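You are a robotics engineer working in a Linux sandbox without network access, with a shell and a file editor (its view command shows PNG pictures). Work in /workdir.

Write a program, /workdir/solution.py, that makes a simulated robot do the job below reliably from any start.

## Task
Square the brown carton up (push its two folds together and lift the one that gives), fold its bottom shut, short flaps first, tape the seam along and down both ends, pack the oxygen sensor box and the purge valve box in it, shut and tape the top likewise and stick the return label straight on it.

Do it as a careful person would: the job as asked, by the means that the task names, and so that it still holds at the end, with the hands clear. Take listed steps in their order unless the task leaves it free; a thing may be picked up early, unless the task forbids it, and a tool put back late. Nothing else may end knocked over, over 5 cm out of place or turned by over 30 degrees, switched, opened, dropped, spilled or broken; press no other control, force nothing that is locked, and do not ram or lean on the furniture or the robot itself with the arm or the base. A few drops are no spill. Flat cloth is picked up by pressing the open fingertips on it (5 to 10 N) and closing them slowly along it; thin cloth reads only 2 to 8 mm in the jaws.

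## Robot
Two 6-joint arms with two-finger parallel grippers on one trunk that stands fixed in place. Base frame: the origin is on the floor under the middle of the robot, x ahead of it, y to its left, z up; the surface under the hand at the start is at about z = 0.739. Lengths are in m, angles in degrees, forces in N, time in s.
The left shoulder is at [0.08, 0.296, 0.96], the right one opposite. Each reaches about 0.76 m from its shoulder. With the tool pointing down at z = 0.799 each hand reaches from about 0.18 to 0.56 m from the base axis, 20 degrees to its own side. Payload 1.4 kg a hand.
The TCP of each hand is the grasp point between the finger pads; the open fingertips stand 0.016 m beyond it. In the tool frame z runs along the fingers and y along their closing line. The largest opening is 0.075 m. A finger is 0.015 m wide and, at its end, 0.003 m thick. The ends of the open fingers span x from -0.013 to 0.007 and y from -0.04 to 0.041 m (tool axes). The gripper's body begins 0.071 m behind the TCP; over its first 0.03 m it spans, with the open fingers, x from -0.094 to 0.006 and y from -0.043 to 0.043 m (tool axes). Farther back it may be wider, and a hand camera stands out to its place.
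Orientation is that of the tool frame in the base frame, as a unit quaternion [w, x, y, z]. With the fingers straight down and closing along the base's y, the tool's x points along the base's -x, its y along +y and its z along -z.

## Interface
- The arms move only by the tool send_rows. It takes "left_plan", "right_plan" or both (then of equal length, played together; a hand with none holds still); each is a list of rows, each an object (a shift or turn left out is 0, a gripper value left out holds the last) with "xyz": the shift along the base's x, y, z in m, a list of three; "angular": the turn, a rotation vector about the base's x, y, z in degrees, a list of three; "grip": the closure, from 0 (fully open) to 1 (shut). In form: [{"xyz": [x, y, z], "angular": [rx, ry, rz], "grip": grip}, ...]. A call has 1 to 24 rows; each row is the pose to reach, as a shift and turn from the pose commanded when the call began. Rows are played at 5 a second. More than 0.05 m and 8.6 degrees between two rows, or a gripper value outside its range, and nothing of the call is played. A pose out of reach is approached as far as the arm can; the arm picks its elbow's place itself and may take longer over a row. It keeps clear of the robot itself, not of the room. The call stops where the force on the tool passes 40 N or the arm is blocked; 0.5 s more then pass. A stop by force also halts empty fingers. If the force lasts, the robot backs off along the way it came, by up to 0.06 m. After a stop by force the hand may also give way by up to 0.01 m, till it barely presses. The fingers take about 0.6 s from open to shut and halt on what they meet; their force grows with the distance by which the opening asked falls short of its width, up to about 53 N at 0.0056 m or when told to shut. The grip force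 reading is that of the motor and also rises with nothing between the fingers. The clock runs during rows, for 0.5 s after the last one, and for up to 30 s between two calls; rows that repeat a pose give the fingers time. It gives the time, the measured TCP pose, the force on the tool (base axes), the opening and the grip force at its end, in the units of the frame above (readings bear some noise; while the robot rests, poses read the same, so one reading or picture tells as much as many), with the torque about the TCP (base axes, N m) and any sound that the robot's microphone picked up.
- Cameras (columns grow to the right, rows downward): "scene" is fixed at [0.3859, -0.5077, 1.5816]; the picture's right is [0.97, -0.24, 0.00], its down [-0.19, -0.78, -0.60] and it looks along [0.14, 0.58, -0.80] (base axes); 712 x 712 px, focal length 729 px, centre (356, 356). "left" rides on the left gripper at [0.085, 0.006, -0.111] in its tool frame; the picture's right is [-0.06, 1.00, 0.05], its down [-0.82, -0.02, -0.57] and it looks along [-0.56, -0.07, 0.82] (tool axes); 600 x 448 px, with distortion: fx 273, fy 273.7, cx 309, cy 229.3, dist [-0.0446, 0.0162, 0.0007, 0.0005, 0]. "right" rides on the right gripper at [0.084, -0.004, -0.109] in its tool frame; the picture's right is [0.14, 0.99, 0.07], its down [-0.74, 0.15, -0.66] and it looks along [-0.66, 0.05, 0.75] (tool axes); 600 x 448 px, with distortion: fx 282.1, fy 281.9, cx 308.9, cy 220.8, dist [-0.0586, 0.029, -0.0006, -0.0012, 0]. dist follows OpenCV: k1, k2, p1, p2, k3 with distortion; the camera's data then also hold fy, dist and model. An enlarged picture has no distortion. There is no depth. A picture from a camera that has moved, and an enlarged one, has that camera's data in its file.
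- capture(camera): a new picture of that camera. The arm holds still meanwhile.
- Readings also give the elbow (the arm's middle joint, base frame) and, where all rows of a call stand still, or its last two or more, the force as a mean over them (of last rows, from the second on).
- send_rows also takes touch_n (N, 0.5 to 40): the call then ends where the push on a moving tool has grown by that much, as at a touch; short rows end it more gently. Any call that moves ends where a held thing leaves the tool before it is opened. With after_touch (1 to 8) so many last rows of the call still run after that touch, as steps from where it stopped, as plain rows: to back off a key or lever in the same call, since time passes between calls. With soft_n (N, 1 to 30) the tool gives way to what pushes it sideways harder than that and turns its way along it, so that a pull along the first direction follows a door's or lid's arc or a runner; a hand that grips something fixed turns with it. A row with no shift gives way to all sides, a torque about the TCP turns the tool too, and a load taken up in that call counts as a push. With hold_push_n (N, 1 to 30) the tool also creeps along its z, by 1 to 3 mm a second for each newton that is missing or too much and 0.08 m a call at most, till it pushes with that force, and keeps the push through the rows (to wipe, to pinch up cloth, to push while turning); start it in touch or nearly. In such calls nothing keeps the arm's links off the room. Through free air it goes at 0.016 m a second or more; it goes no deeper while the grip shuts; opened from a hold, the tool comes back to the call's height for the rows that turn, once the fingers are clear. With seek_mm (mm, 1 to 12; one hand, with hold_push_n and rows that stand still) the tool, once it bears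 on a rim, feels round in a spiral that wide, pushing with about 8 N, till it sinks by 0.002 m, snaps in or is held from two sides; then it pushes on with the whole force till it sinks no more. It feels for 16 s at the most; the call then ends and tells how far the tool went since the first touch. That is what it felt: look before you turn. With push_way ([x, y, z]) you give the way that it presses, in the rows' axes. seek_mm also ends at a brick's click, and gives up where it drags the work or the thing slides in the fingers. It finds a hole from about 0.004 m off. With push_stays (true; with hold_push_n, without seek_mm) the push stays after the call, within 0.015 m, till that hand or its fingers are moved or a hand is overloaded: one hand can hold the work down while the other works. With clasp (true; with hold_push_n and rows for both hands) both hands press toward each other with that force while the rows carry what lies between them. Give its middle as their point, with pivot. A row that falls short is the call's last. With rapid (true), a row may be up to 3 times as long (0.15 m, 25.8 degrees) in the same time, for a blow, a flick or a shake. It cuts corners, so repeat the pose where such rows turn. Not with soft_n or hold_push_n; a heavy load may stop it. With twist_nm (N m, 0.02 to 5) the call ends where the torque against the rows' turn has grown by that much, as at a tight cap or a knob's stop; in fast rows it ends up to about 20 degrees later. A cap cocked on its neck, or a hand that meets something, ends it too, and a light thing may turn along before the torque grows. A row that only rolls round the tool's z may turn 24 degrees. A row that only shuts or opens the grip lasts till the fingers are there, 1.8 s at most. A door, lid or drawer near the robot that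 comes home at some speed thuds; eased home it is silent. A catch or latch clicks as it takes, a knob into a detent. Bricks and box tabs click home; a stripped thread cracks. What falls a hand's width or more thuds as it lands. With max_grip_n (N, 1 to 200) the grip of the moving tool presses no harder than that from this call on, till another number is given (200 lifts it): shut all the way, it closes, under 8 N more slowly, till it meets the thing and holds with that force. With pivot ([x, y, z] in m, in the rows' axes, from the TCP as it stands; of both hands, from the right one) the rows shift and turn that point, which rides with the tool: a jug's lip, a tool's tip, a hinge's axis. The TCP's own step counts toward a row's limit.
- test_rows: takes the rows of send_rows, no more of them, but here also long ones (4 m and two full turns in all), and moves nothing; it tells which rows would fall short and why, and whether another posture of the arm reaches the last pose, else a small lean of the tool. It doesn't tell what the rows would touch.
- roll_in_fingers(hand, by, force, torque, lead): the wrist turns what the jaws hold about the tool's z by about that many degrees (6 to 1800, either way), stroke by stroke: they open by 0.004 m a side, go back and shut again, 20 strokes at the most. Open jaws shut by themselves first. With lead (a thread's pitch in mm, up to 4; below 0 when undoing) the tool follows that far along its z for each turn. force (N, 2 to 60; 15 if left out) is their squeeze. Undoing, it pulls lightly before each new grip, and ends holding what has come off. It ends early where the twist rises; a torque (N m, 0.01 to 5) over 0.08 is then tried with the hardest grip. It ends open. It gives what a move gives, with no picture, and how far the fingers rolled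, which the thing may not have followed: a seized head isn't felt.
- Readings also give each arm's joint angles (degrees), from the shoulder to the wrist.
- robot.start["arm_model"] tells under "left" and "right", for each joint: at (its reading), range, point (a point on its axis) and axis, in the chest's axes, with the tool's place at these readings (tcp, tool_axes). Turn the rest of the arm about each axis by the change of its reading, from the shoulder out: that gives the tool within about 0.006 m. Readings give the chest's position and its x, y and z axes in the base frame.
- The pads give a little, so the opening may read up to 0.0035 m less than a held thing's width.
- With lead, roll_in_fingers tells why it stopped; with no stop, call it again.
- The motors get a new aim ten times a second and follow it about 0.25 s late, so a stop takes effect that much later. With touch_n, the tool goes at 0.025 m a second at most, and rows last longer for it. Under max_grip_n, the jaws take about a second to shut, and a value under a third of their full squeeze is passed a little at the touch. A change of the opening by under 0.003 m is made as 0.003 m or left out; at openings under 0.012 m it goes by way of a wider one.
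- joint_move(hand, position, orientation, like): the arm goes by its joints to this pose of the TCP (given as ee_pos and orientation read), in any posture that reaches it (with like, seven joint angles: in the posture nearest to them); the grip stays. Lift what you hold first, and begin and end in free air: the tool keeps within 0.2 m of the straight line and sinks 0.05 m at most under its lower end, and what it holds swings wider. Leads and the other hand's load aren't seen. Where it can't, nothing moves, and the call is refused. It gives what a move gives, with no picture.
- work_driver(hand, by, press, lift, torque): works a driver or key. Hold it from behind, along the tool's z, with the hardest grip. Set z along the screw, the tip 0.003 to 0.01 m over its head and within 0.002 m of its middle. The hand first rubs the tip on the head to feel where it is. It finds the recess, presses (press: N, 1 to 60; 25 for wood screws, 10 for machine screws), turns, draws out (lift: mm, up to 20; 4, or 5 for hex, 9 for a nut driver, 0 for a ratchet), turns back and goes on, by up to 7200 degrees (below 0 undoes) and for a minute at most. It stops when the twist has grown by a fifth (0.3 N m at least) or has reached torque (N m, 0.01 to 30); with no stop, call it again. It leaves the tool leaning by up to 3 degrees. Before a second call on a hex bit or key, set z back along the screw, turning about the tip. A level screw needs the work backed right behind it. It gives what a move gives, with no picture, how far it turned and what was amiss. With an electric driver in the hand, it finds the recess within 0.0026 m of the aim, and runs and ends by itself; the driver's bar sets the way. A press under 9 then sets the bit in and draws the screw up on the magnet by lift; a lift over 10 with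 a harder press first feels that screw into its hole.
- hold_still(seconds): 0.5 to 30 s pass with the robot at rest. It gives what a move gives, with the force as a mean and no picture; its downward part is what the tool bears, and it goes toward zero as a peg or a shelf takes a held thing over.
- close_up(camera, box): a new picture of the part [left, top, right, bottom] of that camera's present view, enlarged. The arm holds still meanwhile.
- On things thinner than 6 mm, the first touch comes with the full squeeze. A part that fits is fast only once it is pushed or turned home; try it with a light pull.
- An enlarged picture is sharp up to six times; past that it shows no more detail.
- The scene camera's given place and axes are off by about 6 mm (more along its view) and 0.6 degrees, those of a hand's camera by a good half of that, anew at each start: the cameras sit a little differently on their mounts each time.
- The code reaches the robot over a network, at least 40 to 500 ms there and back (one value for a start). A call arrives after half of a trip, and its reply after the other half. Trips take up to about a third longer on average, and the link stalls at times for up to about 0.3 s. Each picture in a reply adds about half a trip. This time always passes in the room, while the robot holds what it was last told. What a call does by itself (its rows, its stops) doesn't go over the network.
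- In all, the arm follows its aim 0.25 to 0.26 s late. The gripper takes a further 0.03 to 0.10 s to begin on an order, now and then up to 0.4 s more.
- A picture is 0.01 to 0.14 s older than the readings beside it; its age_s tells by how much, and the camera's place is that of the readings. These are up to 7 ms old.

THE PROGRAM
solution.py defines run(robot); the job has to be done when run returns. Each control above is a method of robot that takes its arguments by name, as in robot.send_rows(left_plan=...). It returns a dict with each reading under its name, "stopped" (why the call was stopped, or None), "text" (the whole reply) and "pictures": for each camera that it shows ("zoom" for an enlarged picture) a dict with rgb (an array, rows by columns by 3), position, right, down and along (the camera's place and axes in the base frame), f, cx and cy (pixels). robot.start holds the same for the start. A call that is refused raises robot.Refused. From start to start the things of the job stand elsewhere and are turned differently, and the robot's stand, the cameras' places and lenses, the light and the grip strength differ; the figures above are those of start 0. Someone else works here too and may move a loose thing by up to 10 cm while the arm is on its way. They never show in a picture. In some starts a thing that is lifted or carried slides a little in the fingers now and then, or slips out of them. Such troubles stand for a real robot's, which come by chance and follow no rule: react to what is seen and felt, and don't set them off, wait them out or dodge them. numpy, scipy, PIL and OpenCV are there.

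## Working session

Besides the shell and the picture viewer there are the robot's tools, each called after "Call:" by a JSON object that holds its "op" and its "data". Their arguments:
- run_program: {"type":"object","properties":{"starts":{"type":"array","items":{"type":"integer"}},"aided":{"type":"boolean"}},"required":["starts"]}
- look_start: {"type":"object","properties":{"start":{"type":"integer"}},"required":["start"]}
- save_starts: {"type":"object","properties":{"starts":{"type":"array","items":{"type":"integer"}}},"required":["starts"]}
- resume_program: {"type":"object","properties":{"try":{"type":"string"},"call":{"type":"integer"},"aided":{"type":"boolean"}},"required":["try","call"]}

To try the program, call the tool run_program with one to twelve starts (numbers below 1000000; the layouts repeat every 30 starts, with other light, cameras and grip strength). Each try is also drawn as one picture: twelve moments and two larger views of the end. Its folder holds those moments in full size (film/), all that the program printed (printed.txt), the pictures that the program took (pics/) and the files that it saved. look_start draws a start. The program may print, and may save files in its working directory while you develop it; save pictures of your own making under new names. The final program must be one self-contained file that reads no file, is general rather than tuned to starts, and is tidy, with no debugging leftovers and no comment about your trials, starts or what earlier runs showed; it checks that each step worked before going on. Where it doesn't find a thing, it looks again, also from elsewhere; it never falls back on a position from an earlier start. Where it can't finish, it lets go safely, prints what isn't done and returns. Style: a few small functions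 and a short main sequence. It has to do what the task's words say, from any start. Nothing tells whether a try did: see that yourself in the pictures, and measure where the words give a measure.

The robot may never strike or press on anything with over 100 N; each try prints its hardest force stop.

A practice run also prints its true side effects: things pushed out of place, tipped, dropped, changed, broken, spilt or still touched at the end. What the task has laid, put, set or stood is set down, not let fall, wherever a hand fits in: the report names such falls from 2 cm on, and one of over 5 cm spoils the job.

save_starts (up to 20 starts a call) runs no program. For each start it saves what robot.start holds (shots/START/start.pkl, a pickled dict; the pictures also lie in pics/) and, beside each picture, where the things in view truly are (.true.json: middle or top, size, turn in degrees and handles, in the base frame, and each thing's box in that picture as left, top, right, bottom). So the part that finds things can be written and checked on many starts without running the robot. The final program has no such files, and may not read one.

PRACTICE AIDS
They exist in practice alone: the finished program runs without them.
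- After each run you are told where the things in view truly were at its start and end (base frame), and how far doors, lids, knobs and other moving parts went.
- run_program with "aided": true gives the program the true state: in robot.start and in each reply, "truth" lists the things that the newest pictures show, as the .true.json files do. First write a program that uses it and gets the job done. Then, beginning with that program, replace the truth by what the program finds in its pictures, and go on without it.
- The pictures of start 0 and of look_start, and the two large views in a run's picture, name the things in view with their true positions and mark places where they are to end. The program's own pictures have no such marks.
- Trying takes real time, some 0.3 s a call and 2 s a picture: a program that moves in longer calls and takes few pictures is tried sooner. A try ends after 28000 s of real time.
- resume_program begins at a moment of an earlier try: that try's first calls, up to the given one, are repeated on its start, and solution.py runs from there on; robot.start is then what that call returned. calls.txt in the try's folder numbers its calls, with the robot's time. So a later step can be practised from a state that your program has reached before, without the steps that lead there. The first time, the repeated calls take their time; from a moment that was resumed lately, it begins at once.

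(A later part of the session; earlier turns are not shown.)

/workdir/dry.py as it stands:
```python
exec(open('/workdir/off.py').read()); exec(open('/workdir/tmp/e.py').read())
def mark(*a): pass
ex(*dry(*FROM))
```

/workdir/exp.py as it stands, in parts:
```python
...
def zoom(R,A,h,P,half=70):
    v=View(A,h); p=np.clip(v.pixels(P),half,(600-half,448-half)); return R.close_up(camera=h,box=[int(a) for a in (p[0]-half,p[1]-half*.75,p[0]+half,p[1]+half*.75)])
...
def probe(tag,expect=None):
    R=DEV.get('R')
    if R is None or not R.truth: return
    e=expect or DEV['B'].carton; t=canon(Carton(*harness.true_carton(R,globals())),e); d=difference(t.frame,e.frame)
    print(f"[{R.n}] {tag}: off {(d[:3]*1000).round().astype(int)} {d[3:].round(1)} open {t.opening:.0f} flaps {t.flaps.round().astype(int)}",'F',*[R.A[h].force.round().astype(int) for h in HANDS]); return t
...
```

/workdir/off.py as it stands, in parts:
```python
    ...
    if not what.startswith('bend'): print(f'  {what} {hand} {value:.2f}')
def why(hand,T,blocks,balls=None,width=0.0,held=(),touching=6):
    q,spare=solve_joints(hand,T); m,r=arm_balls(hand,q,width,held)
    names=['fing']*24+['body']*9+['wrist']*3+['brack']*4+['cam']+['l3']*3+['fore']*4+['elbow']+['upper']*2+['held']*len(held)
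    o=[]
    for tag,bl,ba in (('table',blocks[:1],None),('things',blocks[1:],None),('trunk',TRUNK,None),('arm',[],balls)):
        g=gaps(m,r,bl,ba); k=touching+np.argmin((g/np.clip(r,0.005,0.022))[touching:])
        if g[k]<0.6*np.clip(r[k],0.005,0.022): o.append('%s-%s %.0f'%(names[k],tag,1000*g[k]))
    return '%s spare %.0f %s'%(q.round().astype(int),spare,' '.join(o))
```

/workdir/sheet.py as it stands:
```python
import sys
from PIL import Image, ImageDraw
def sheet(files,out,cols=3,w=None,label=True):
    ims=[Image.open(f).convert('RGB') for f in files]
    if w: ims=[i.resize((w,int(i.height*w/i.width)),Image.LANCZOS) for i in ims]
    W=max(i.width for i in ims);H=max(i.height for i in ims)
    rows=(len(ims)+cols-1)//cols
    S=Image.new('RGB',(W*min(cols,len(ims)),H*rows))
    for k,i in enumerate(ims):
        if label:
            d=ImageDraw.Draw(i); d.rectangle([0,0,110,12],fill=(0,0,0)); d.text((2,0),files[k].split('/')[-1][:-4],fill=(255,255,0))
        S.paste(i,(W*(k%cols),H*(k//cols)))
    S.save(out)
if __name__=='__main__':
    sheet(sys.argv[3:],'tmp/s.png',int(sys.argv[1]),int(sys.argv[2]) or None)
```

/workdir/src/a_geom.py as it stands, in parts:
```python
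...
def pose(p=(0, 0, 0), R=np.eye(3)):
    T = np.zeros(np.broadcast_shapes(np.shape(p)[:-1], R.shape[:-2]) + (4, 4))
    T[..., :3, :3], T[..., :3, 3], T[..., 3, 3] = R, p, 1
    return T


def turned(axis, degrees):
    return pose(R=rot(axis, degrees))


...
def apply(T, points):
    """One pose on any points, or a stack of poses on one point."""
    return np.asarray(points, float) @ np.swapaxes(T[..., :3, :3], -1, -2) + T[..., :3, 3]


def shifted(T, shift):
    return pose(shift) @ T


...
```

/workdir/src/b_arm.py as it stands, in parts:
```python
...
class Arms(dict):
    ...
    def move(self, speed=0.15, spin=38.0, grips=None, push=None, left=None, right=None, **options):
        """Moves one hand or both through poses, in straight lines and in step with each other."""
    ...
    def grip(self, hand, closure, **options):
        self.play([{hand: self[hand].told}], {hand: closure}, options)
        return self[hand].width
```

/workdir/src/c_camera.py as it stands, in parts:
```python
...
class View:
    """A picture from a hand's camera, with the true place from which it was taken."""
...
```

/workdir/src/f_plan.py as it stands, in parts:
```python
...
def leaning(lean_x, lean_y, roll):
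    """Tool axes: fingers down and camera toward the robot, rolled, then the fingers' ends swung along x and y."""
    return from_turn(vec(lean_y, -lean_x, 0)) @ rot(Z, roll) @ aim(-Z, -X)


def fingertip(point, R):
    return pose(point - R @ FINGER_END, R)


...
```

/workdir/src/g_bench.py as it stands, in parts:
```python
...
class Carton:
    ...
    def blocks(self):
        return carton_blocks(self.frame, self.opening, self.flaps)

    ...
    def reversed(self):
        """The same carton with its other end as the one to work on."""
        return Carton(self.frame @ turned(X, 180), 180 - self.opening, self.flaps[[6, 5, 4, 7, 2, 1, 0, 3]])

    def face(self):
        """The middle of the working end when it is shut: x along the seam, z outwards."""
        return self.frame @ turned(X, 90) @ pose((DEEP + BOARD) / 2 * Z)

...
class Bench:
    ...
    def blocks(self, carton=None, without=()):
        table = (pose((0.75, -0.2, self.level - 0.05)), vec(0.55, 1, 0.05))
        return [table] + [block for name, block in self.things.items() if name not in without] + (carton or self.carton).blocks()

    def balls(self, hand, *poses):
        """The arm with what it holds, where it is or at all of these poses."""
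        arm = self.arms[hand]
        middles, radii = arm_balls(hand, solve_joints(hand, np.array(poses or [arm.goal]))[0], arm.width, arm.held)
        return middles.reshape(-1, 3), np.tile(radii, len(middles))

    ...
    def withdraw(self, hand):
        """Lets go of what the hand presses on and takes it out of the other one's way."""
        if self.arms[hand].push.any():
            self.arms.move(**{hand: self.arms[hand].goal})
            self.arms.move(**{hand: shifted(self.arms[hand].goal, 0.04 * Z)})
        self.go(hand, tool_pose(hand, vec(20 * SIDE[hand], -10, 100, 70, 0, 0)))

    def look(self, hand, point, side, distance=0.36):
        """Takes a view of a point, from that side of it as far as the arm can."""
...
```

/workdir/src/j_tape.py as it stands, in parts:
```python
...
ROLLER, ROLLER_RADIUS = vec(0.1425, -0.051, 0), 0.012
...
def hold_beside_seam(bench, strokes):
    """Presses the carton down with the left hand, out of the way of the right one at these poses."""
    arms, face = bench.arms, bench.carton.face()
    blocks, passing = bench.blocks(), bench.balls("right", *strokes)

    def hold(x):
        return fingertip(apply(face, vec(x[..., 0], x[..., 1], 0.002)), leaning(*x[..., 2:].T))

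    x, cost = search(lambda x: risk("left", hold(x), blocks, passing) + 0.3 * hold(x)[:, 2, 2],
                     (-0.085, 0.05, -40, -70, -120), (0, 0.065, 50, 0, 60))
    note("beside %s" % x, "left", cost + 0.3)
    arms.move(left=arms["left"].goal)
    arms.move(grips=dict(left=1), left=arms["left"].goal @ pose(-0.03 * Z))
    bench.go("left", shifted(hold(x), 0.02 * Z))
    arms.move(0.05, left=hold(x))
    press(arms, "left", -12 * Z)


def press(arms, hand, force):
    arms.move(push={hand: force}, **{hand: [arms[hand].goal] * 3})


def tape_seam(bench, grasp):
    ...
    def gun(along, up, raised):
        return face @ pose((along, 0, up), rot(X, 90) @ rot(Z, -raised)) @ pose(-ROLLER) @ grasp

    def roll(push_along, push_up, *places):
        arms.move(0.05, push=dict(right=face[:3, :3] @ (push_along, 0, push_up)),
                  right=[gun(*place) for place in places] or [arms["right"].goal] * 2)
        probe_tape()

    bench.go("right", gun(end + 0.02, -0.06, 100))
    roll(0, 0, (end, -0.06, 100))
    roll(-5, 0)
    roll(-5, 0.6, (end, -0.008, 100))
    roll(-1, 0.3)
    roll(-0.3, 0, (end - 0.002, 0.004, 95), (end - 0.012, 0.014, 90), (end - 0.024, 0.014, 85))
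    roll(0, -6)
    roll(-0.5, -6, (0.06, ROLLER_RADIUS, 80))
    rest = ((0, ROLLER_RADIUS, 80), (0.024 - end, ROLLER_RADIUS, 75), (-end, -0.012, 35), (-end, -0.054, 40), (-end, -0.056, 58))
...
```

View /workdir/tmp/s.png

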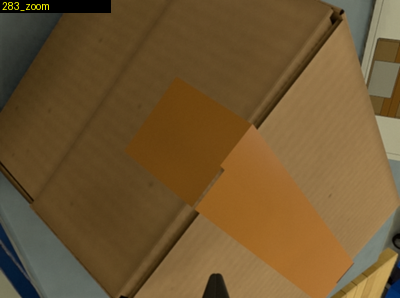

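```bash
cd /workdir && python3 - <<'E'
s=open('src/j_tape.py').read()
a=s.index('    bench.go("right", gun(end + 0.02, -0.06, 100))')
s=s[:a]+'''    bench.go("right", gun(end + 0.02, -0.05, 100))
    roll(0, 0, (end, -0.05, 100))
    roll(-6.5, 0)
    roll(-6.5, 0.6, (end, -0.008, 100))
    roll(-1, 0.3)
    roll(-0.3, 0, (end - 0.002, 0.004, 95), (end - 0.012, 0.014, 90), (end - 0.024, 0.014, 85))
    roll(0, -7)
    roll(-0.5, -7, (0.06, ROLLER_RADIUS, 80))
    rest = ((0, ROLLER_RADIUS, 80), (0.024 - end, ROLLER_RADIUS, 75), (-end, -0.012, 35), (-end, -0.048, 35), (-end, -0.048, 58))
    hold_beside_seam(bench, [gun(*place) for place in rest])
    roll(-0.5, -7, *rest[:2])
    roll(0, -0.5)
    roll(0, 0, (0.01 - end, ROLLER_RADIUS, 55), (-0.002 - end, 0.002, 40), rest[2])
    roll(6.5, 0)
    roll(6.5, -0.5, rest[3])
    roll(3.5, 0, rest[4])
    roll(0, 0, (-end - 0.025, -0.048, 50))
    bench.withdraw("left")
    roll(0, 0, (-end - 0.03, 0.04, 50))
'''
s=s.replace('press(arms, "left", -12 * Z)','press(arms, "left", -22 * Z)')
open('src/j_tape.py','w').write(s)
E
cat > tmp/e.py <<'E'
def ex(R,A,B):
    real='R' in DEV
    B.carton=B.carton.reversed(); face=B.carton.face()
    L=B.things.pop('label')[0]@turned(Z,90)   # x along the label, away from its free end
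    grasp=fingertip(vec(-0.057+0.014,0,0),rot(Y,22)@aim(X,Y))
    print(why('left',L@grasp,B.blocks(),None,0.03),why('left',L@grasp@pose(-0.04*Z),B.blocks(),None,0.03))
    def see(tag):
        if real:
            zoom(R,A,'right',apply(A['left'].at(),(0,0,0.04)),110); t=R.fresh.get('return label'); print(R.n,tag,t and [t[k] for k in ('centre','size','yaw','tilt','foot_top_z')],A['left'].width,A['left'].force,A.reply.get('heard',''))
    if real: B.look('right',apply(L,(-0.08,0,0.03)),vec(0,-1,0.35),0.25)
    B.go('left',L@grasp@pose(-0.04*Z),0.65)
    A.move(0.05,left=L@grasp); see('at')
    A.grip('left',1); see('shut')
    A.move(0.03,left=shifted(L@grasp,0.02*Z-0.01*L[:3,0])); see('up')
    A.move(0.04,left=shifted(L@grasp,0.06*Z-0.03*L[:3,0])); see('up')
    A.move(0.05,left=shifted(L@grasp,0.14*Z-0.04*L[:3,0])); see('up')
    if real: mark(R,'label')
FROM=('071_start0',467)
E
python3 dry.py
```

```text
[-18  42 140 -69 -19  82] spare 19  [-20  36 149 -71 -21  81] spare 17 
  way left 0.01
```

Call:
{"op": "resume_program", "data": {"try": "071_start0", "call": 467, "aided": true}}

```text
start 0: the program crashed; ended at 686 s after 1 calls; force stops 0; side effects: none; picture: runs/078_start0/film.png
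truly, at the start (base frame, m): brown carton middle [0.465, -0.003, 0.741], turned -92.0 degrees; oxygen sensor box middle [0.473, 0.309, 0.757], turned 55.0 degrees; brown carton inside top [0.42, -0.001, 0.827], turned -92.0 degrees; purge valve box middle [0.351, 0.18, 0.76], turned -25.0 degrees; return label middle [0.58, 0.249, 0.814], turned -88.0 degrees; brown carton front bottom flap middle [0.371, 0.001, 0.741], turned to 0.0 degrees (shut 90.0, open 0.0); brown carton left bottom flap middle [0.376, 0.036, 0.748], turned to 0.0 degrees (shut 90.0, open 0.0); brown carton back bottom flap middle [0.364, -0.168, 0.751], turned to 0.0 degrees (shut 90.0, open 0.0); brown carton right bottom flap middle [0.366, -0.204, 0.744], turned to -0.0 degrees (shut 90.0, open 0.0); brown carton left wall middle [0.466, 0.033, 0.748], turned to 2.0 degrees (shut 90.0, open 0.0); brown carton back wall middle [0.458, -0.172, 0.751], turned to 178.0 degrees (shut 90.0, open 0.0); brown carton right wall middle [0.456, -0.208, 0.744], turned to 2.0 degrees (shut 90.0, open 0.0); brown carton left top flap middle [0.556, 0.029, 0.748], turned to 0.0 degrees (shut 90.0, open 0.0); brown carton front top flap middle [0.558, -0.006, 0.741], turned to 0.0 degrees (shut 90.0, open 0.0); brown carton back top flap middle [0.551, -0.176, 0.751], turned to 0.0 degrees (shut 90.0, open 0.0); label feeder middle [0.606, 0.25, 0.776], turned -88.0 degrees
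truly, at the end (base frame, m): brown carton middle [0.469, -0.002, 0.791], turned -57.0 degrees; return label middle [0.58, 0.249, 0.814], turned -88.0 degrees; red tape gun middle [0.449, -0.477, 0.768], turned 64.0 degrees; brown carton right wall middle [0.46, -0.149, 0.791], turned to 92.1 degrees (shut 90.0, open 0.0); brown carton left wall middle [0.329, 0.056, 0.791], turned to 92.1 degrees (shut 90.0, open 0.0); brown carton right top flap middle [0.439, -0.112, 0.831], turned to 99.4 degrees (shut 90.0, open 0.0); label feeder middle [0.606, 0.25, 0.776], turned -88.0 degrees; brown carton left top flap middle [0.351, 0.019, 0.833], turned to 96.3 degrees (shut 90.0, open 0.0)
truly, parts that move: brown carton front bottom flap turns from 90 (shut) to 0 (open) degrees: 0 at the start, 0 to 0 on the way, 0 at the end; brown carton left bottom flap turns from 90 (shut) to 0 (open) degrees: 0 at the start, 0 to 0 on the way, 0 at the end; brown carton back bottom flap turns from 90 (shut) to 0 (open) degrees: 0 at the start, 0 to 0 on the way, 0 at the end; brown carton right bottom flap turns from 90 (shut) to 0 (open) degrees: -0 at the start, -0 to -0 on the way, -0 at the end; brown carton left wall turns from 90 (shut) to 0 (open) degrees: 2 at the start, 2 to 92.1 on the way, 92.1 at the end; brown carton back wall turns from 90 (shut) to 0 (open) degrees: 178 at the start, 178 to 178 on the way, 178 at the end; brown carton right wall turns from 90 (shut) to 0 (open) degrees: 2 at the start, 2 to 92.1 on the way, 92.1 at the end; brown carton left top flap turns from 90 (shut) to 0 (open) degrees: 0 at the start, 0 to 96.3 on the way, 96.3 at the end
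Traceback (most recent call last):
  File "solution.py", line 4, in run
    ex(*resume(robot,*FROM))
    ~~^^^^^^^^^^^^^^^^^^^^^^
  File "<string>", line 6, in ex
NameError: name 'why' is not defined
```

```bash
cd /workdir && python3 sheet.py 3 480 runs/078_start0/pics/*zoom*.png
```

```text
Traceback (most recent call last):
  File "/workdir/sheet.py", line 15, in <module>
    sheet(sys.argv[3:],'tmp/s.png',int(sys.argv[1]),int(sys.argv[2]) or None)
    ~~~~~^^^^^^^^^^^^^^^^^^^^^^^^^^^^^^^^^^^^^^^^^^^^^^^^^^^^^^^^^^^^^^^^^^^^
  File "/workdir/sheet.py", line 4, in sheet
    ims=[Image.open(f).convert('RGB') for f in files]
         ~~~~~~~~~~^^^
FileNotFoundError: [Errno 2] No such file or directory: 'runs/078_start0/pics/*zoom*.png'
```

View /workdir/tmp/s.png

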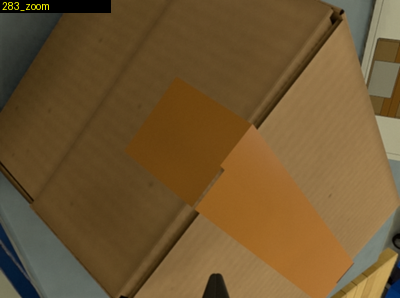

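```bash
cd /workdir && python3 - <<'E'
s=open('off.py').read(); a=s.index('def why(')
open('exp.py','a').write(s[a:]); open('off.py','w').write(s[:a])
E
```

```text
(no output)
```

Call:
{"op": "resume_program", "data": {"try": "071_start0", "call": 467, "aided": true}}

```text
start 0: the program ran to its end; ended at 712 s after 22 calls; force stops 0; side effects: ship label is still touched; picture: runs/079_start0/film.png
truly, at the start (base frame, m): brown carton middle [0.465, -0.003, 0.741], turned -92.0 degrees; oxygen sensor box middle [0.473, 0.309, 0.757], turned 55.0 degrees; brown carton inside top [0.42, -0.001, 0.827], turned -92.0 degrees; purge valve box middle [0.351, 0.18, 0.76], turned -25.0 degrees; return label middle [0.58, 0.249, 0.814], turned -88.0 degrees; brown carton front bottom flap middle [0.371, 0.001, 0.741], turned to 0.0 degrees (shut 90.0, open 0.0); brown carton left bottom flap middle [0.376, 0.036, 0.748], turned to 0.0 degrees (shut 90.0, open 0.0); brown carton back bottom flap middle [0.364, -0.168, 0.751], turned to 0.0 degrees (shut 90.0, open 0.0); brown carton right bottom flap middle [0.366, -0.204, 0.744], turned to -0.0 degrees (shut 90.0, open 0.0); brown carton left wall middle [0.466, 0.033, 0.748], turned to 2.0 degrees (shut 90.0, open 0.0); brown carton back wall middle [0.458, -0.172, 0.751], turned to 178.0 degrees (shut 90.0, open 0.0); brown carton right wall middle [0.456, -0.208, 0.744], turned to 2.0 degrees (shut 90.0, open 0.0); brown carton left top flap middle [0.556, 0.029, 0.748], turned to 0.0 degrees (shut 90.0, open 0.0); brown carton front top flap middle [0.558, -0.006, 0.741], turned to 0.0 degrees (shut 90.0, open 0.0); brown carton back top flap middle [0.551, -0.176, 0.751],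 turned to 0.0 degrees (shut 90.0, open 0.0); label feeder middle [0.606, 0.25, 0.776], turned -88.0 degrees
truly, at the end (base frame, m): brown carton middle [0.469, -0.002, 0.791], turned -57.0 degrees; return label middle [0.581, 0.249, 0.821], turned -88.0 degrees; label feeder middle [0.606, 0.25, 0.776], turned -88.0 degrees; brown carton front top flap middle [0.433, -0.025, 0.842], turned to 90.5 degrees (shut 90.0, open 0.0); brown carton left top flap middle [0.351, 0.019, 0.833], turned to 96.3 degrees (shut 90.0, open 0.0); brown carton left wall middle [0.329, 0.056, 0.791], turned to 92.1 degrees (shut 90.0, open 0.0); brown carton back top flap middle [0.356, -0.067, 0.842], turned to 90.4 degrees (shut 90.0, open 0.0); brown carton right top flap middle [0.439, -0.112, 0.831], turned to 99.4 degrees (shut 90.0, open 0.0); brown carton back wall middle [0.32, -0.091, 0.791], turned to 87.9 degrees (shut 90.0, open 0.0); brown carton right wall middle [0.46, -0.149, 0.791], turned to 92.1 degrees (shut 90.0, open 0.0); leaflet middle [0.837, -0.071, 0.872], turned -88.0 degrees
truly, parts that move: brown carton front bottom flap turns from 90 (shut) to 0 (open) degrees: 0 at the start, 0 to 0 on the way, 0 at the end; brown carton left bottom flap turns from 90 (shut) to 0 (open) degrees: 0 at the start, 0 to 0 on the way, 0 at the end; brown carton back bottom flap turns from 90 (shut) to 0 (open) degrees: 0 at the start, 0 to 0 on the way, 0 at the end; brown carton right bottom flap turns from 90 (shut) to 0 (open) degrees: -0 at the start, -0 to -0 on the way, -0 at the end; brown carton left wall turns from 90 (shut) to 0 (open) degrees: 2 at the start, 2 to 92.1 on the way, 92.1 at the end; brown carton back wall turns from 90 (shut) to 0 (open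) degrees: 178 at the start, 87.9 to 178 on the way, 87.9 at the end; brown carton right wall turns from 90 (shut) to 0 (open) degrees: 2 at the start, 2 to 92.1 on the way, 92.1 at the end; brown carton left top flap turns from 90 (shut) to 0 (open) degrees: 0 at the start, 0 to 96.3 on the way, 96.3 at the end
[-18  42 140 -69 -19  82] spare 19  [-20  36 149 -71 -21  81] spare 17 
476 at [[0.58, 0.249, 0.814], [0.076, 0.114, 0.0], -88.0, 0, [0.813, 0.815]] 0.0261 [-1.8  0.8  1.7] 
479 shut [[0.581, 0.249, 0.821], [0.076, 0.114, 0.0], -88.0, 0, [0.814, 0.828]] 0.0003 [-3.1 -0.7  1.7] 
[480] left hand out of reach, approached as far as the arm can row 1 (row 1: the arm would meet the other arm; short by 0.007 m and 0.0 degrees)
482 up [[0.581, 0.249, 0.821], [0.076, 0.114, 0.0], -88.0, 0, [0.814, 0.828]] 0.0003 [ 2.1 -0.4 -1.5] 
[483] left hand out of reach, approached as far as the arm can row 1 (row 1: the arm would meet the other arm; short by 0.011 m and 0.0 degrees)
485 up [[0.581, 0.249, 0.821], [0.076, 0.114, 0.0], -88.0, 0, [0.814, 0.828]] 0.0003 [ 2.2 -1.7 -1.6] 
[486] left hand out of reach, approached as far as the arm can row 1 (row 1: the arm would meet the other arm; short by 0.013 m and 0.0 degrees)
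488 up [[0.581, 0.249, 0.821], [0.076, 0.114, 0.0], -88.0, 0, [0.814, 0.828]] 0.0003 [ 0.7 -0.9 -1.2] 
MARK label 489
```

```bash
cd /workdir && rm tmp/s.png; python3 sheet.py 3 480 runs/079_start0/pics/*zoom*.png
```

```text
(no output)
```

View /workdir/tmp/s.png

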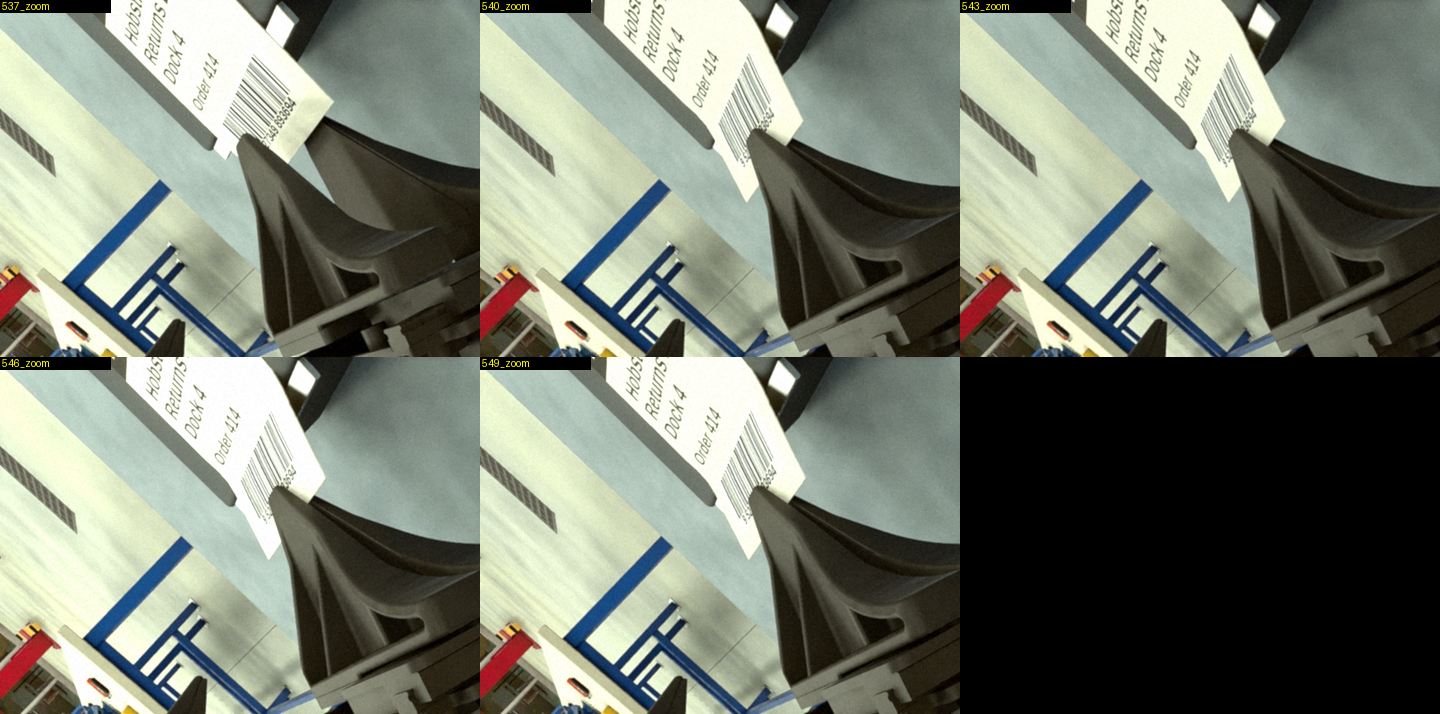

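```bash
cd /workdir && cat > tmp/e.py <<'E'
def ex(R,A,B):
    real='R' in DEV
    B.carton=B.carton.reversed(); face=B.carton.face()
    L=B.things.pop('label')[0]@turned(Z,90)
    def see(tag,box):
        if real:
            R.close_up(camera='scene',box=box); View(A,'left'); t=R.fresh.get('return label'); print(R.n,tag,t and [t[k] for k in ('centre','size','yaw','tilt','foot_top_z')],t and apply(inv(A['left'].at())@R.mem['W'],t['centre']),A['left'].width,A['left'].force,A.reply.get('heard',''))
    B.withdraw('right'); T=A['left'].goal
    A.move(0.03,left=shifted(T,0.02*Z-0.01*L[:3,0])); see('up',[230,130,430,300])
    A.move(0.05,left=shifted(T,0.12*Z-0.04*L[:3,0])); see('up',[200,80,400,250])
    if real: mark(R,'label')
    G=face@fingertip(vec(-0.04,0.043,0.09),rot(Y,30)@aim(X,Y)); print(why('left',G,B.blocks()),why('left',shifted(G,-0.075*Z),B.blocks()))
    B.go('left',G); see('over',[110,260,350,470])
    if real: mark(R,'over')
FROM=('079_start0',479)
E
python3 dry.py
```

```text
  way right 0.01
[-38   2 143 -23  15  99] spare 19  [-38  19 148 -46  15  99] spare 19 
  way left 0.02
```

Call:
{"op": "resume_program", "data": {"try": "079_start0", "call": 479, "aided": true}}

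```text
start 0: the program ran to its end; ended at 724 s after 13 calls; force stops 0; side effects: ship label is still touched; picture: runs/080_start0/film.png
truly, at the start (base frame, m): brown carton middle [0.465, -0.003, 0.741], turned -92.0 degrees; oxygen sensor box middle [0.473, 0.309, 0.757], turned 55.0 degrees; brown carton inside top [0.42, -0.001, 0.827], turned -92.0 degrees; purge valve box middle [0.351, 0.18, 0.76], turned -25.0 degrees; return label middle [0.58, 0.249, 0.814], turned -88.0 degrees; brown carton front bottom flap middle [0.371, 0.001, 0.741], turned to 0.0 degrees (shut 90.0, open 0.0); brown carton left bottom flap middle [0.376, 0.036, 0.748], turned to 0.0 degrees (shut 90.0, open 0.0); brown carton back bottom flap middle [0.364, -0.168, 0.751], turned to 0.0 degrees (shut 90.0, open 0.0); brown carton right bottom flap middle [0.366, -0.204, 0.744], turned to -0.0 degrees (shut 90.0, open 0.0); brown carton left wall middle [0.466, 0.033, 0.748], turned to 2.0 degrees (shut 90.0, open 0.0); brown carton back wall middle [0.458, -0.172, 0.751], turned to 178.0 degrees (shut 90.0, open 0.0); brown carton right wall middle [0.456, -0.208, 0.744], turned to 2.0 degrees (shut 90.0, open 0.0); brown carton left top flap middle [0.556, 0.029, 0.748], turned to 0.0 degrees (shut 90.0, open 0.0); brown carton front top flap middle [0.558, -0.006, 0.741], turned to 0.0 degrees (shut 90.0, open 0.0); brown carton back top flap middle [0.551, -0.176, 0.751], turned to 0.0 degrees (shut 90.0, open 0.0); label feeder middle [0.606, 0.25, 0.776], turned -88.0 degrees
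truly, at the end (base frame, m): brown carton middle [0.469, -0.002, 0.791], turned -57.0 degrees; return label middle [0.428, -0.015, 0.906], turned -147.0 degrees; brown carton front top flap middle [0.433, -0.025, 0.842], turned to 90.5 degrees (shut 90.0, open 0.0); brown carton left top flap middle [0.351, 0.019, 0.833], turned to 96.3 degrees (shut 90.0, open 0.0); brown carton back top flap middle [0.356, -0.067, 0.842], turned to 90.4 degrees (shut 90.0, open 0.0); brown carton left wall middle [0.329, 0.056, 0.791], turned to 92.1 degrees (shut 90.0, open 0.0); brown carton right top flap middle [0.439, -0.112, 0.831], turned to 99.4 degrees (shut 90.0, open 0.0); brown carton left bottom flap middle [0.351, 0.019, 0.744], turned to 89.7 degrees (shut 90.0, open 0.0); brown carton back wall middle [0.32, -0.091, 0.791], turned to 87.9 degrees (shut 90.0, open 0.0); brown carton right wall middle [0.46, -0.149, 0.791], turned to 92.1 degrees (shut 90.0, open 0.0); red tape gun middle [0.449, -0.477, 0.768], turned 64.0 degrees; label feeder middle [0.606, 0.25, 0.776], turned -88.0 degrees
truly, parts that move: brown carton front bottom flap turns from 90 (shut) to 0 (open) degrees: 0 at the start, 0 to 0 on the way, 0 at the end; brown carton left bottom flap turns from 90 (shut) to 0 (open) degrees: 0 at the start, 0 to 89.7 on the way, 89.7 at the end; brown carton back bottom flap turns from 90 (shut) to 0 (open) degrees: 0 at the start, 0 to 0 on the way, 0 at the end; brown carton right bottom flap turns from 90 (shut) to 0 (open) degrees: -0 at the start, -0 to -0 on the way, -0 at the end; brown carton left wall turns from 90 (shut) to 0 (open) degrees: 2 at the start, 2 to 92.1 on the way, 92.1 at the end; brown carton back wall turns from 90 (shut)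 to 0 (open) degrees: 178 at the start, 87.9 to 178 on the way, 87.9 at the end; brown carton right wall turns from 90 (shut) to 0 (open) degrees: 2 at the start, 2 to 92.1 on the way, 92.1 at the end; brown carton left top flap turns from 90 (shut) to 0 (open) degrees: 0 at the start, 0 to 96.3 on the way, 96.3 at the end
484 up [[0.568, 0.25, 0.827], [0.076, 0.114, 0.0], -88.0, 13, [0.814, 0.84]] [0.002 0.007 0.057] 0.0003 [ 1.5 -0.7 -2.2] 
487 up [[0.53, 0.25, 0.907], [0.076, 0.114, 0.0], -88.0, 37, [0.875, 0.938]] [ 0.002 -0.011  0.057] 0.0003 [-0.2  0.7 -1.5] 
MARK label 488
[-38   2 143 -23  15  99] spare 19  [-38  19 148 -46  15  99] spare 19 
491 over [[0.428, -0.015, 0.906], [0.076, 0.114, 0.0], -147.0, 43, [0.869, 0.943]] [ 0.001 -0.008  0.057] 0.0003 [-1.   1.8 -1.6] 
MARK over 492
```

```bash
cd /workdir && rm tmp/s.png; python3 sheet.py 3 480 runs/080_start0/pics/*zoom*.png runs/080_start0/pics/*left*.png
```

```text
(no output)
```

View /workdir/tmp/s.png

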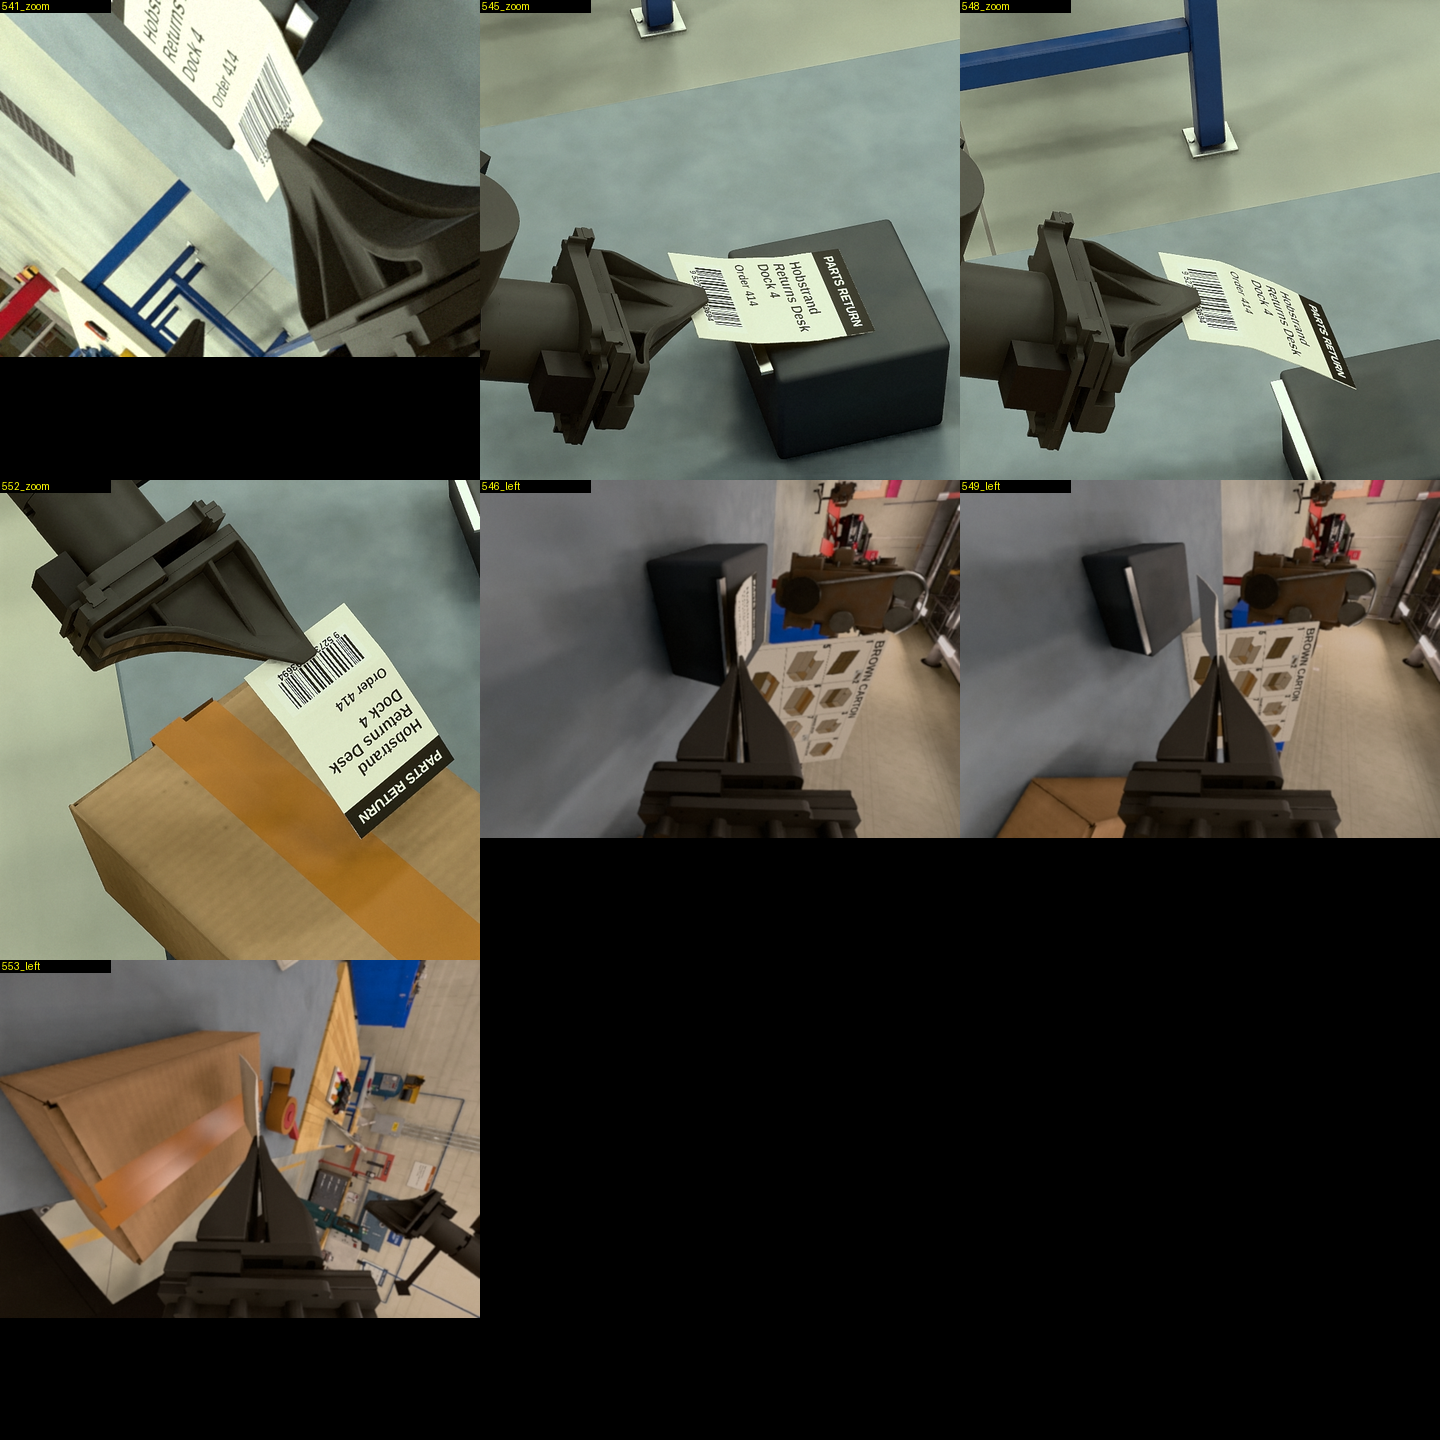

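```bash
cd /workdir && cat > tmp/e.py <<'E'
def ex(R,A,B):
    real='R' in DEV
    B.carton=B.carton.reversed(); face=B.carton.face(); B.things.pop('label')
    def see(tag,box=[110,280,350,460]):
        if real:
            R.close_up(camera='scene',box=box); t=R.fresh.get('return label'); print(R.n,tag,t and [t[k] for k in ('yaw','tilt','foot_top_z')],t and apply(inv(face)@R.mem['W'],t['centre']),A['left'].width,A['left'].force,A['right'].force,A.reply.get('heard',''))
    def G(u,z,p): return face@fingertip(vec(u,0.043,z),rot(Y,p)@aim(X,Y))
    def P(u,v,z): return fingertip(apply(face,vec(u,0.043+v,z)),leaning(20,30,60))
    print(why('right',P(0.0,0,0),B.blocks(),B.balls('left',G(-0.043,0.007,25))),why('left',G(-0.043,0.007,25),B.blocks(),None,0.01))
    A.move(0.05,left=[G(-0.016,0.075,30),G(-0.016,0.066,30),G(-0.034,0.04,27),G(-0.042,0.008,25)]); see('down')
    B.go('right',P(0.03,0,0.03),1); A.move(0.05,right=P(0.03,0,0.002)); press(A,'right',-8*Z); see('pressed')
    A.grip('left',0.85); see('open')
    A.move(0.04,left=G(-0.09,0.012,25)); see('off')
    B.withdraw('left')
    A.move(0.04,push=dict(right=-6*Z),right=P(-0.048,0,0.002)); see('wiped')
    B.withdraw('right'); see('done'); probe('end')
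    if real: R.hold_still(seconds=10); see('later')
FROM=('080_start0',492)
E
python3 dry.py
```

```text
[ 35  26 107  13 -12 -21] spare 68  [-38  26 152 -61  17  98] spare 20 body-things 4
  way right 0.00
  way left 0.02
  way right 0.00
```

Call:
{"op": "resume_program", "data": {"try": "080_start0", "call": 492, "aided": true}}

```text
start 0: the program ran to its end; ended at 767 s after 22 calls; force stops 0; side effects: none; picture: runs/081_start0/film.png
truly, at the start (base frame, m): brown carton middle [0.465, -0.003, 0.741], turned -92.0 degrees; oxygen sensor box middle [0.473, 0.309, 0.757], turned 55.0 degrees; brown carton inside top [0.42, -0.001, 0.827], turned -92.0 degrees; purge valve box middle [0.351, 0.18, 0.76], turned -25.0 degrees; return label middle [0.58, 0.249, 0.814], turned -88.0 degrees; brown carton front bottom flap middle [0.371, 0.001, 0.741], turned to 0.0 degrees (shut 90.0, open 0.0); brown carton left bottom flap middle [0.376, 0.036, 0.748], turned to 0.0 degrees (shut 90.0, open 0.0); brown carton back bottom flap middle [0.364, -0.168, 0.751], turned to 0.0 degrees (shut 90.0, open 0.0); brown carton right bottom flap middle [0.366, -0.204, 0.744], turned to -0.0 degrees (shut 90.0, open 0.0); brown carton left wall middle [0.466, 0.033, 0.748], turned to 2.0 degrees (shut 90.0, open 0.0); brown carton back wall middle [0.458, -0.172, 0.751], turned to 178.0 degrees (shut 90.0, open 0.0); brown carton right wall middle [0.456, -0.208, 0.744], turned to 2.0 degrees (shut 90.0, open 0.0); brown carton left top flap middle [0.556, 0.029, 0.748], turned to 0.0 degrees (shut 90.0, open 0.0); brown carton front top flap middle [0.558, -0.006, 0.741], turned to 0.0 degrees (shut 90.0, open 0.0); brown carton back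 top flap middle [0.551, -0.176, 0.751], turned to 0.0 degrees (shut 90.0, open 0.0); label feeder middle [0.606, 0.25, 0.776], turned -88.0 degrees
truly, at the end (base frame, m): brown carton middle [0.438, 0.049, 0.791], turned -54.0 degrees; return label middle [0.402, 0.026, 0.844], turned -145.0 degrees; red tape gun middle [0.449, -0.477, 0.768], turned 64.0 degrees; brown carton left wall middle [0.295, 0.1, 0.791], turned to 92.0 degrees (shut 90.0, open 0.0); brown carton left top flap middle [0.319, 0.065, 0.833], turned to 96.2 degrees (shut 90.0, open 0.0); brown carton right top flap middle [0.413, -0.062, 0.831], turned to 99.3 degrees (shut 90.0, open 0.0); brown carton right wall middle [0.437, -0.098, 0.791], turned to 92.0 degrees (shut 90.0, open 0.0); label feeder middle [0.606, 0.25, 0.776], turned -88.0 degrees; brown carton front top flap middle [0.403, 0.024, 0.842], turned to 90.5 degrees (shut 90.0, open 0.0); brown carton back top flap middle [0.329, -0.022, 0.842], turned to 90.3 degrees (shut 90.0, open 0.0); brown carton back wall middle [0.293, -0.047, 0.791], turned to 88.0 degrees (shut 90.0, open 0.0)
truly, parts that move: brown carton front bottom flap turns from 90 (shut) to 0 (open) degrees: 0 at the start, 0 to 0 on the way, 0 at the end; brown carton left bottom flap turns from 90 (shut) to 0 (open) degrees: 0 at the start, 0 to 0 on the way, 0 at the end; brown carton back bottom flap turns from 90 (shut) to 0 (open) degrees: 0 at the start, 0 to 0 on the way, 0 at the end; brown carton right bottom flap turns from 90 (shut) to 0 (open) degrees: -0 at the start, -0 to -0 on the way, -0 at the end; brown carton left wall turns from 90 (shut) to 0 (open) degrees: 2 at the start, 2 to 92.1 on the way, 92 at the end; brown carton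 back wall turns from 90 (shut) to 0 (open) degrees: 178 at the start, 87.9 to 178 on the way, 88 at the end; brown carton right wall turns from 90 (shut) to 0 (open) degrees: 2 at the start, 2 to 92.1 on the way, 92 at the end; brown carton left top flap turns from 90 (shut) to 0 (open) degrees: 0 at the start, 0 to 96.3 on the way, 96.2 at the end
[ 35  26 107  13 -12 -21] spare 68  [-38  26 152 -61  17  98] spare 20 body-things 4
495 down [-147.0, 1, [0.844, 0.862]] [0.001 0.043 0.01 ] 0.0003 [ 0.4 -0.5  1. ] [ 2.1 -0.6  1.6] 
499 pressed [-147.0, 2, [0.843, 0.862]] [0.001 0.043 0.01 ] 0.0003 [0.2 0.1 1.6] [-2.2 -0.6  8.8] 
501 open [-147.0, 1, [0.843, 0.86]] [0.001 0.043 0.008] 0.0111 [ 0.  -1.2  1.5] [-0.7 -0.9 10.2] 
503 off [-147.0, 1, [0.843, 0.845]] [0.    0.043 0.001] 0.0111 [ 1.1 -1.9 -1. ] [-0.7 -1.4 10.5] 
507 wiped [-145.0, 1, [0.843, 0.845]] [-0.057  0.045  0.001] 0.0111 [ 0.5 -0.1 -1.1] [ 1.6 -2.3  6.4] 
511 done [-145.0, 0, [0.843, 0.844]] [-0.057  0.045  0.001] 0.0111 [ 2.  -1.4 -0.8] [ 0.8  0.4 -1.5] 
[512] end: off [-30  47   0] [0.  0.  2.9] open 88 flaps [90 99 90 96 90 90 90 90] F [ 2 -1 -1] [ 1  0 -2]
514 later [-145.0, 0, [0.843, 0.844]] [-0.057  0.045  0.001] 0.0111 [ 2.  -1.4 -0.8] [ 0.8  0.4 -1.5]
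```

```bash
cd /workdir && rm tmp/s.png; python3 sheet.py 3 400 $(ls runs/081_start0/pics/*zoom*.png | tail -7 | head -6)
```

```text
(no output)
```

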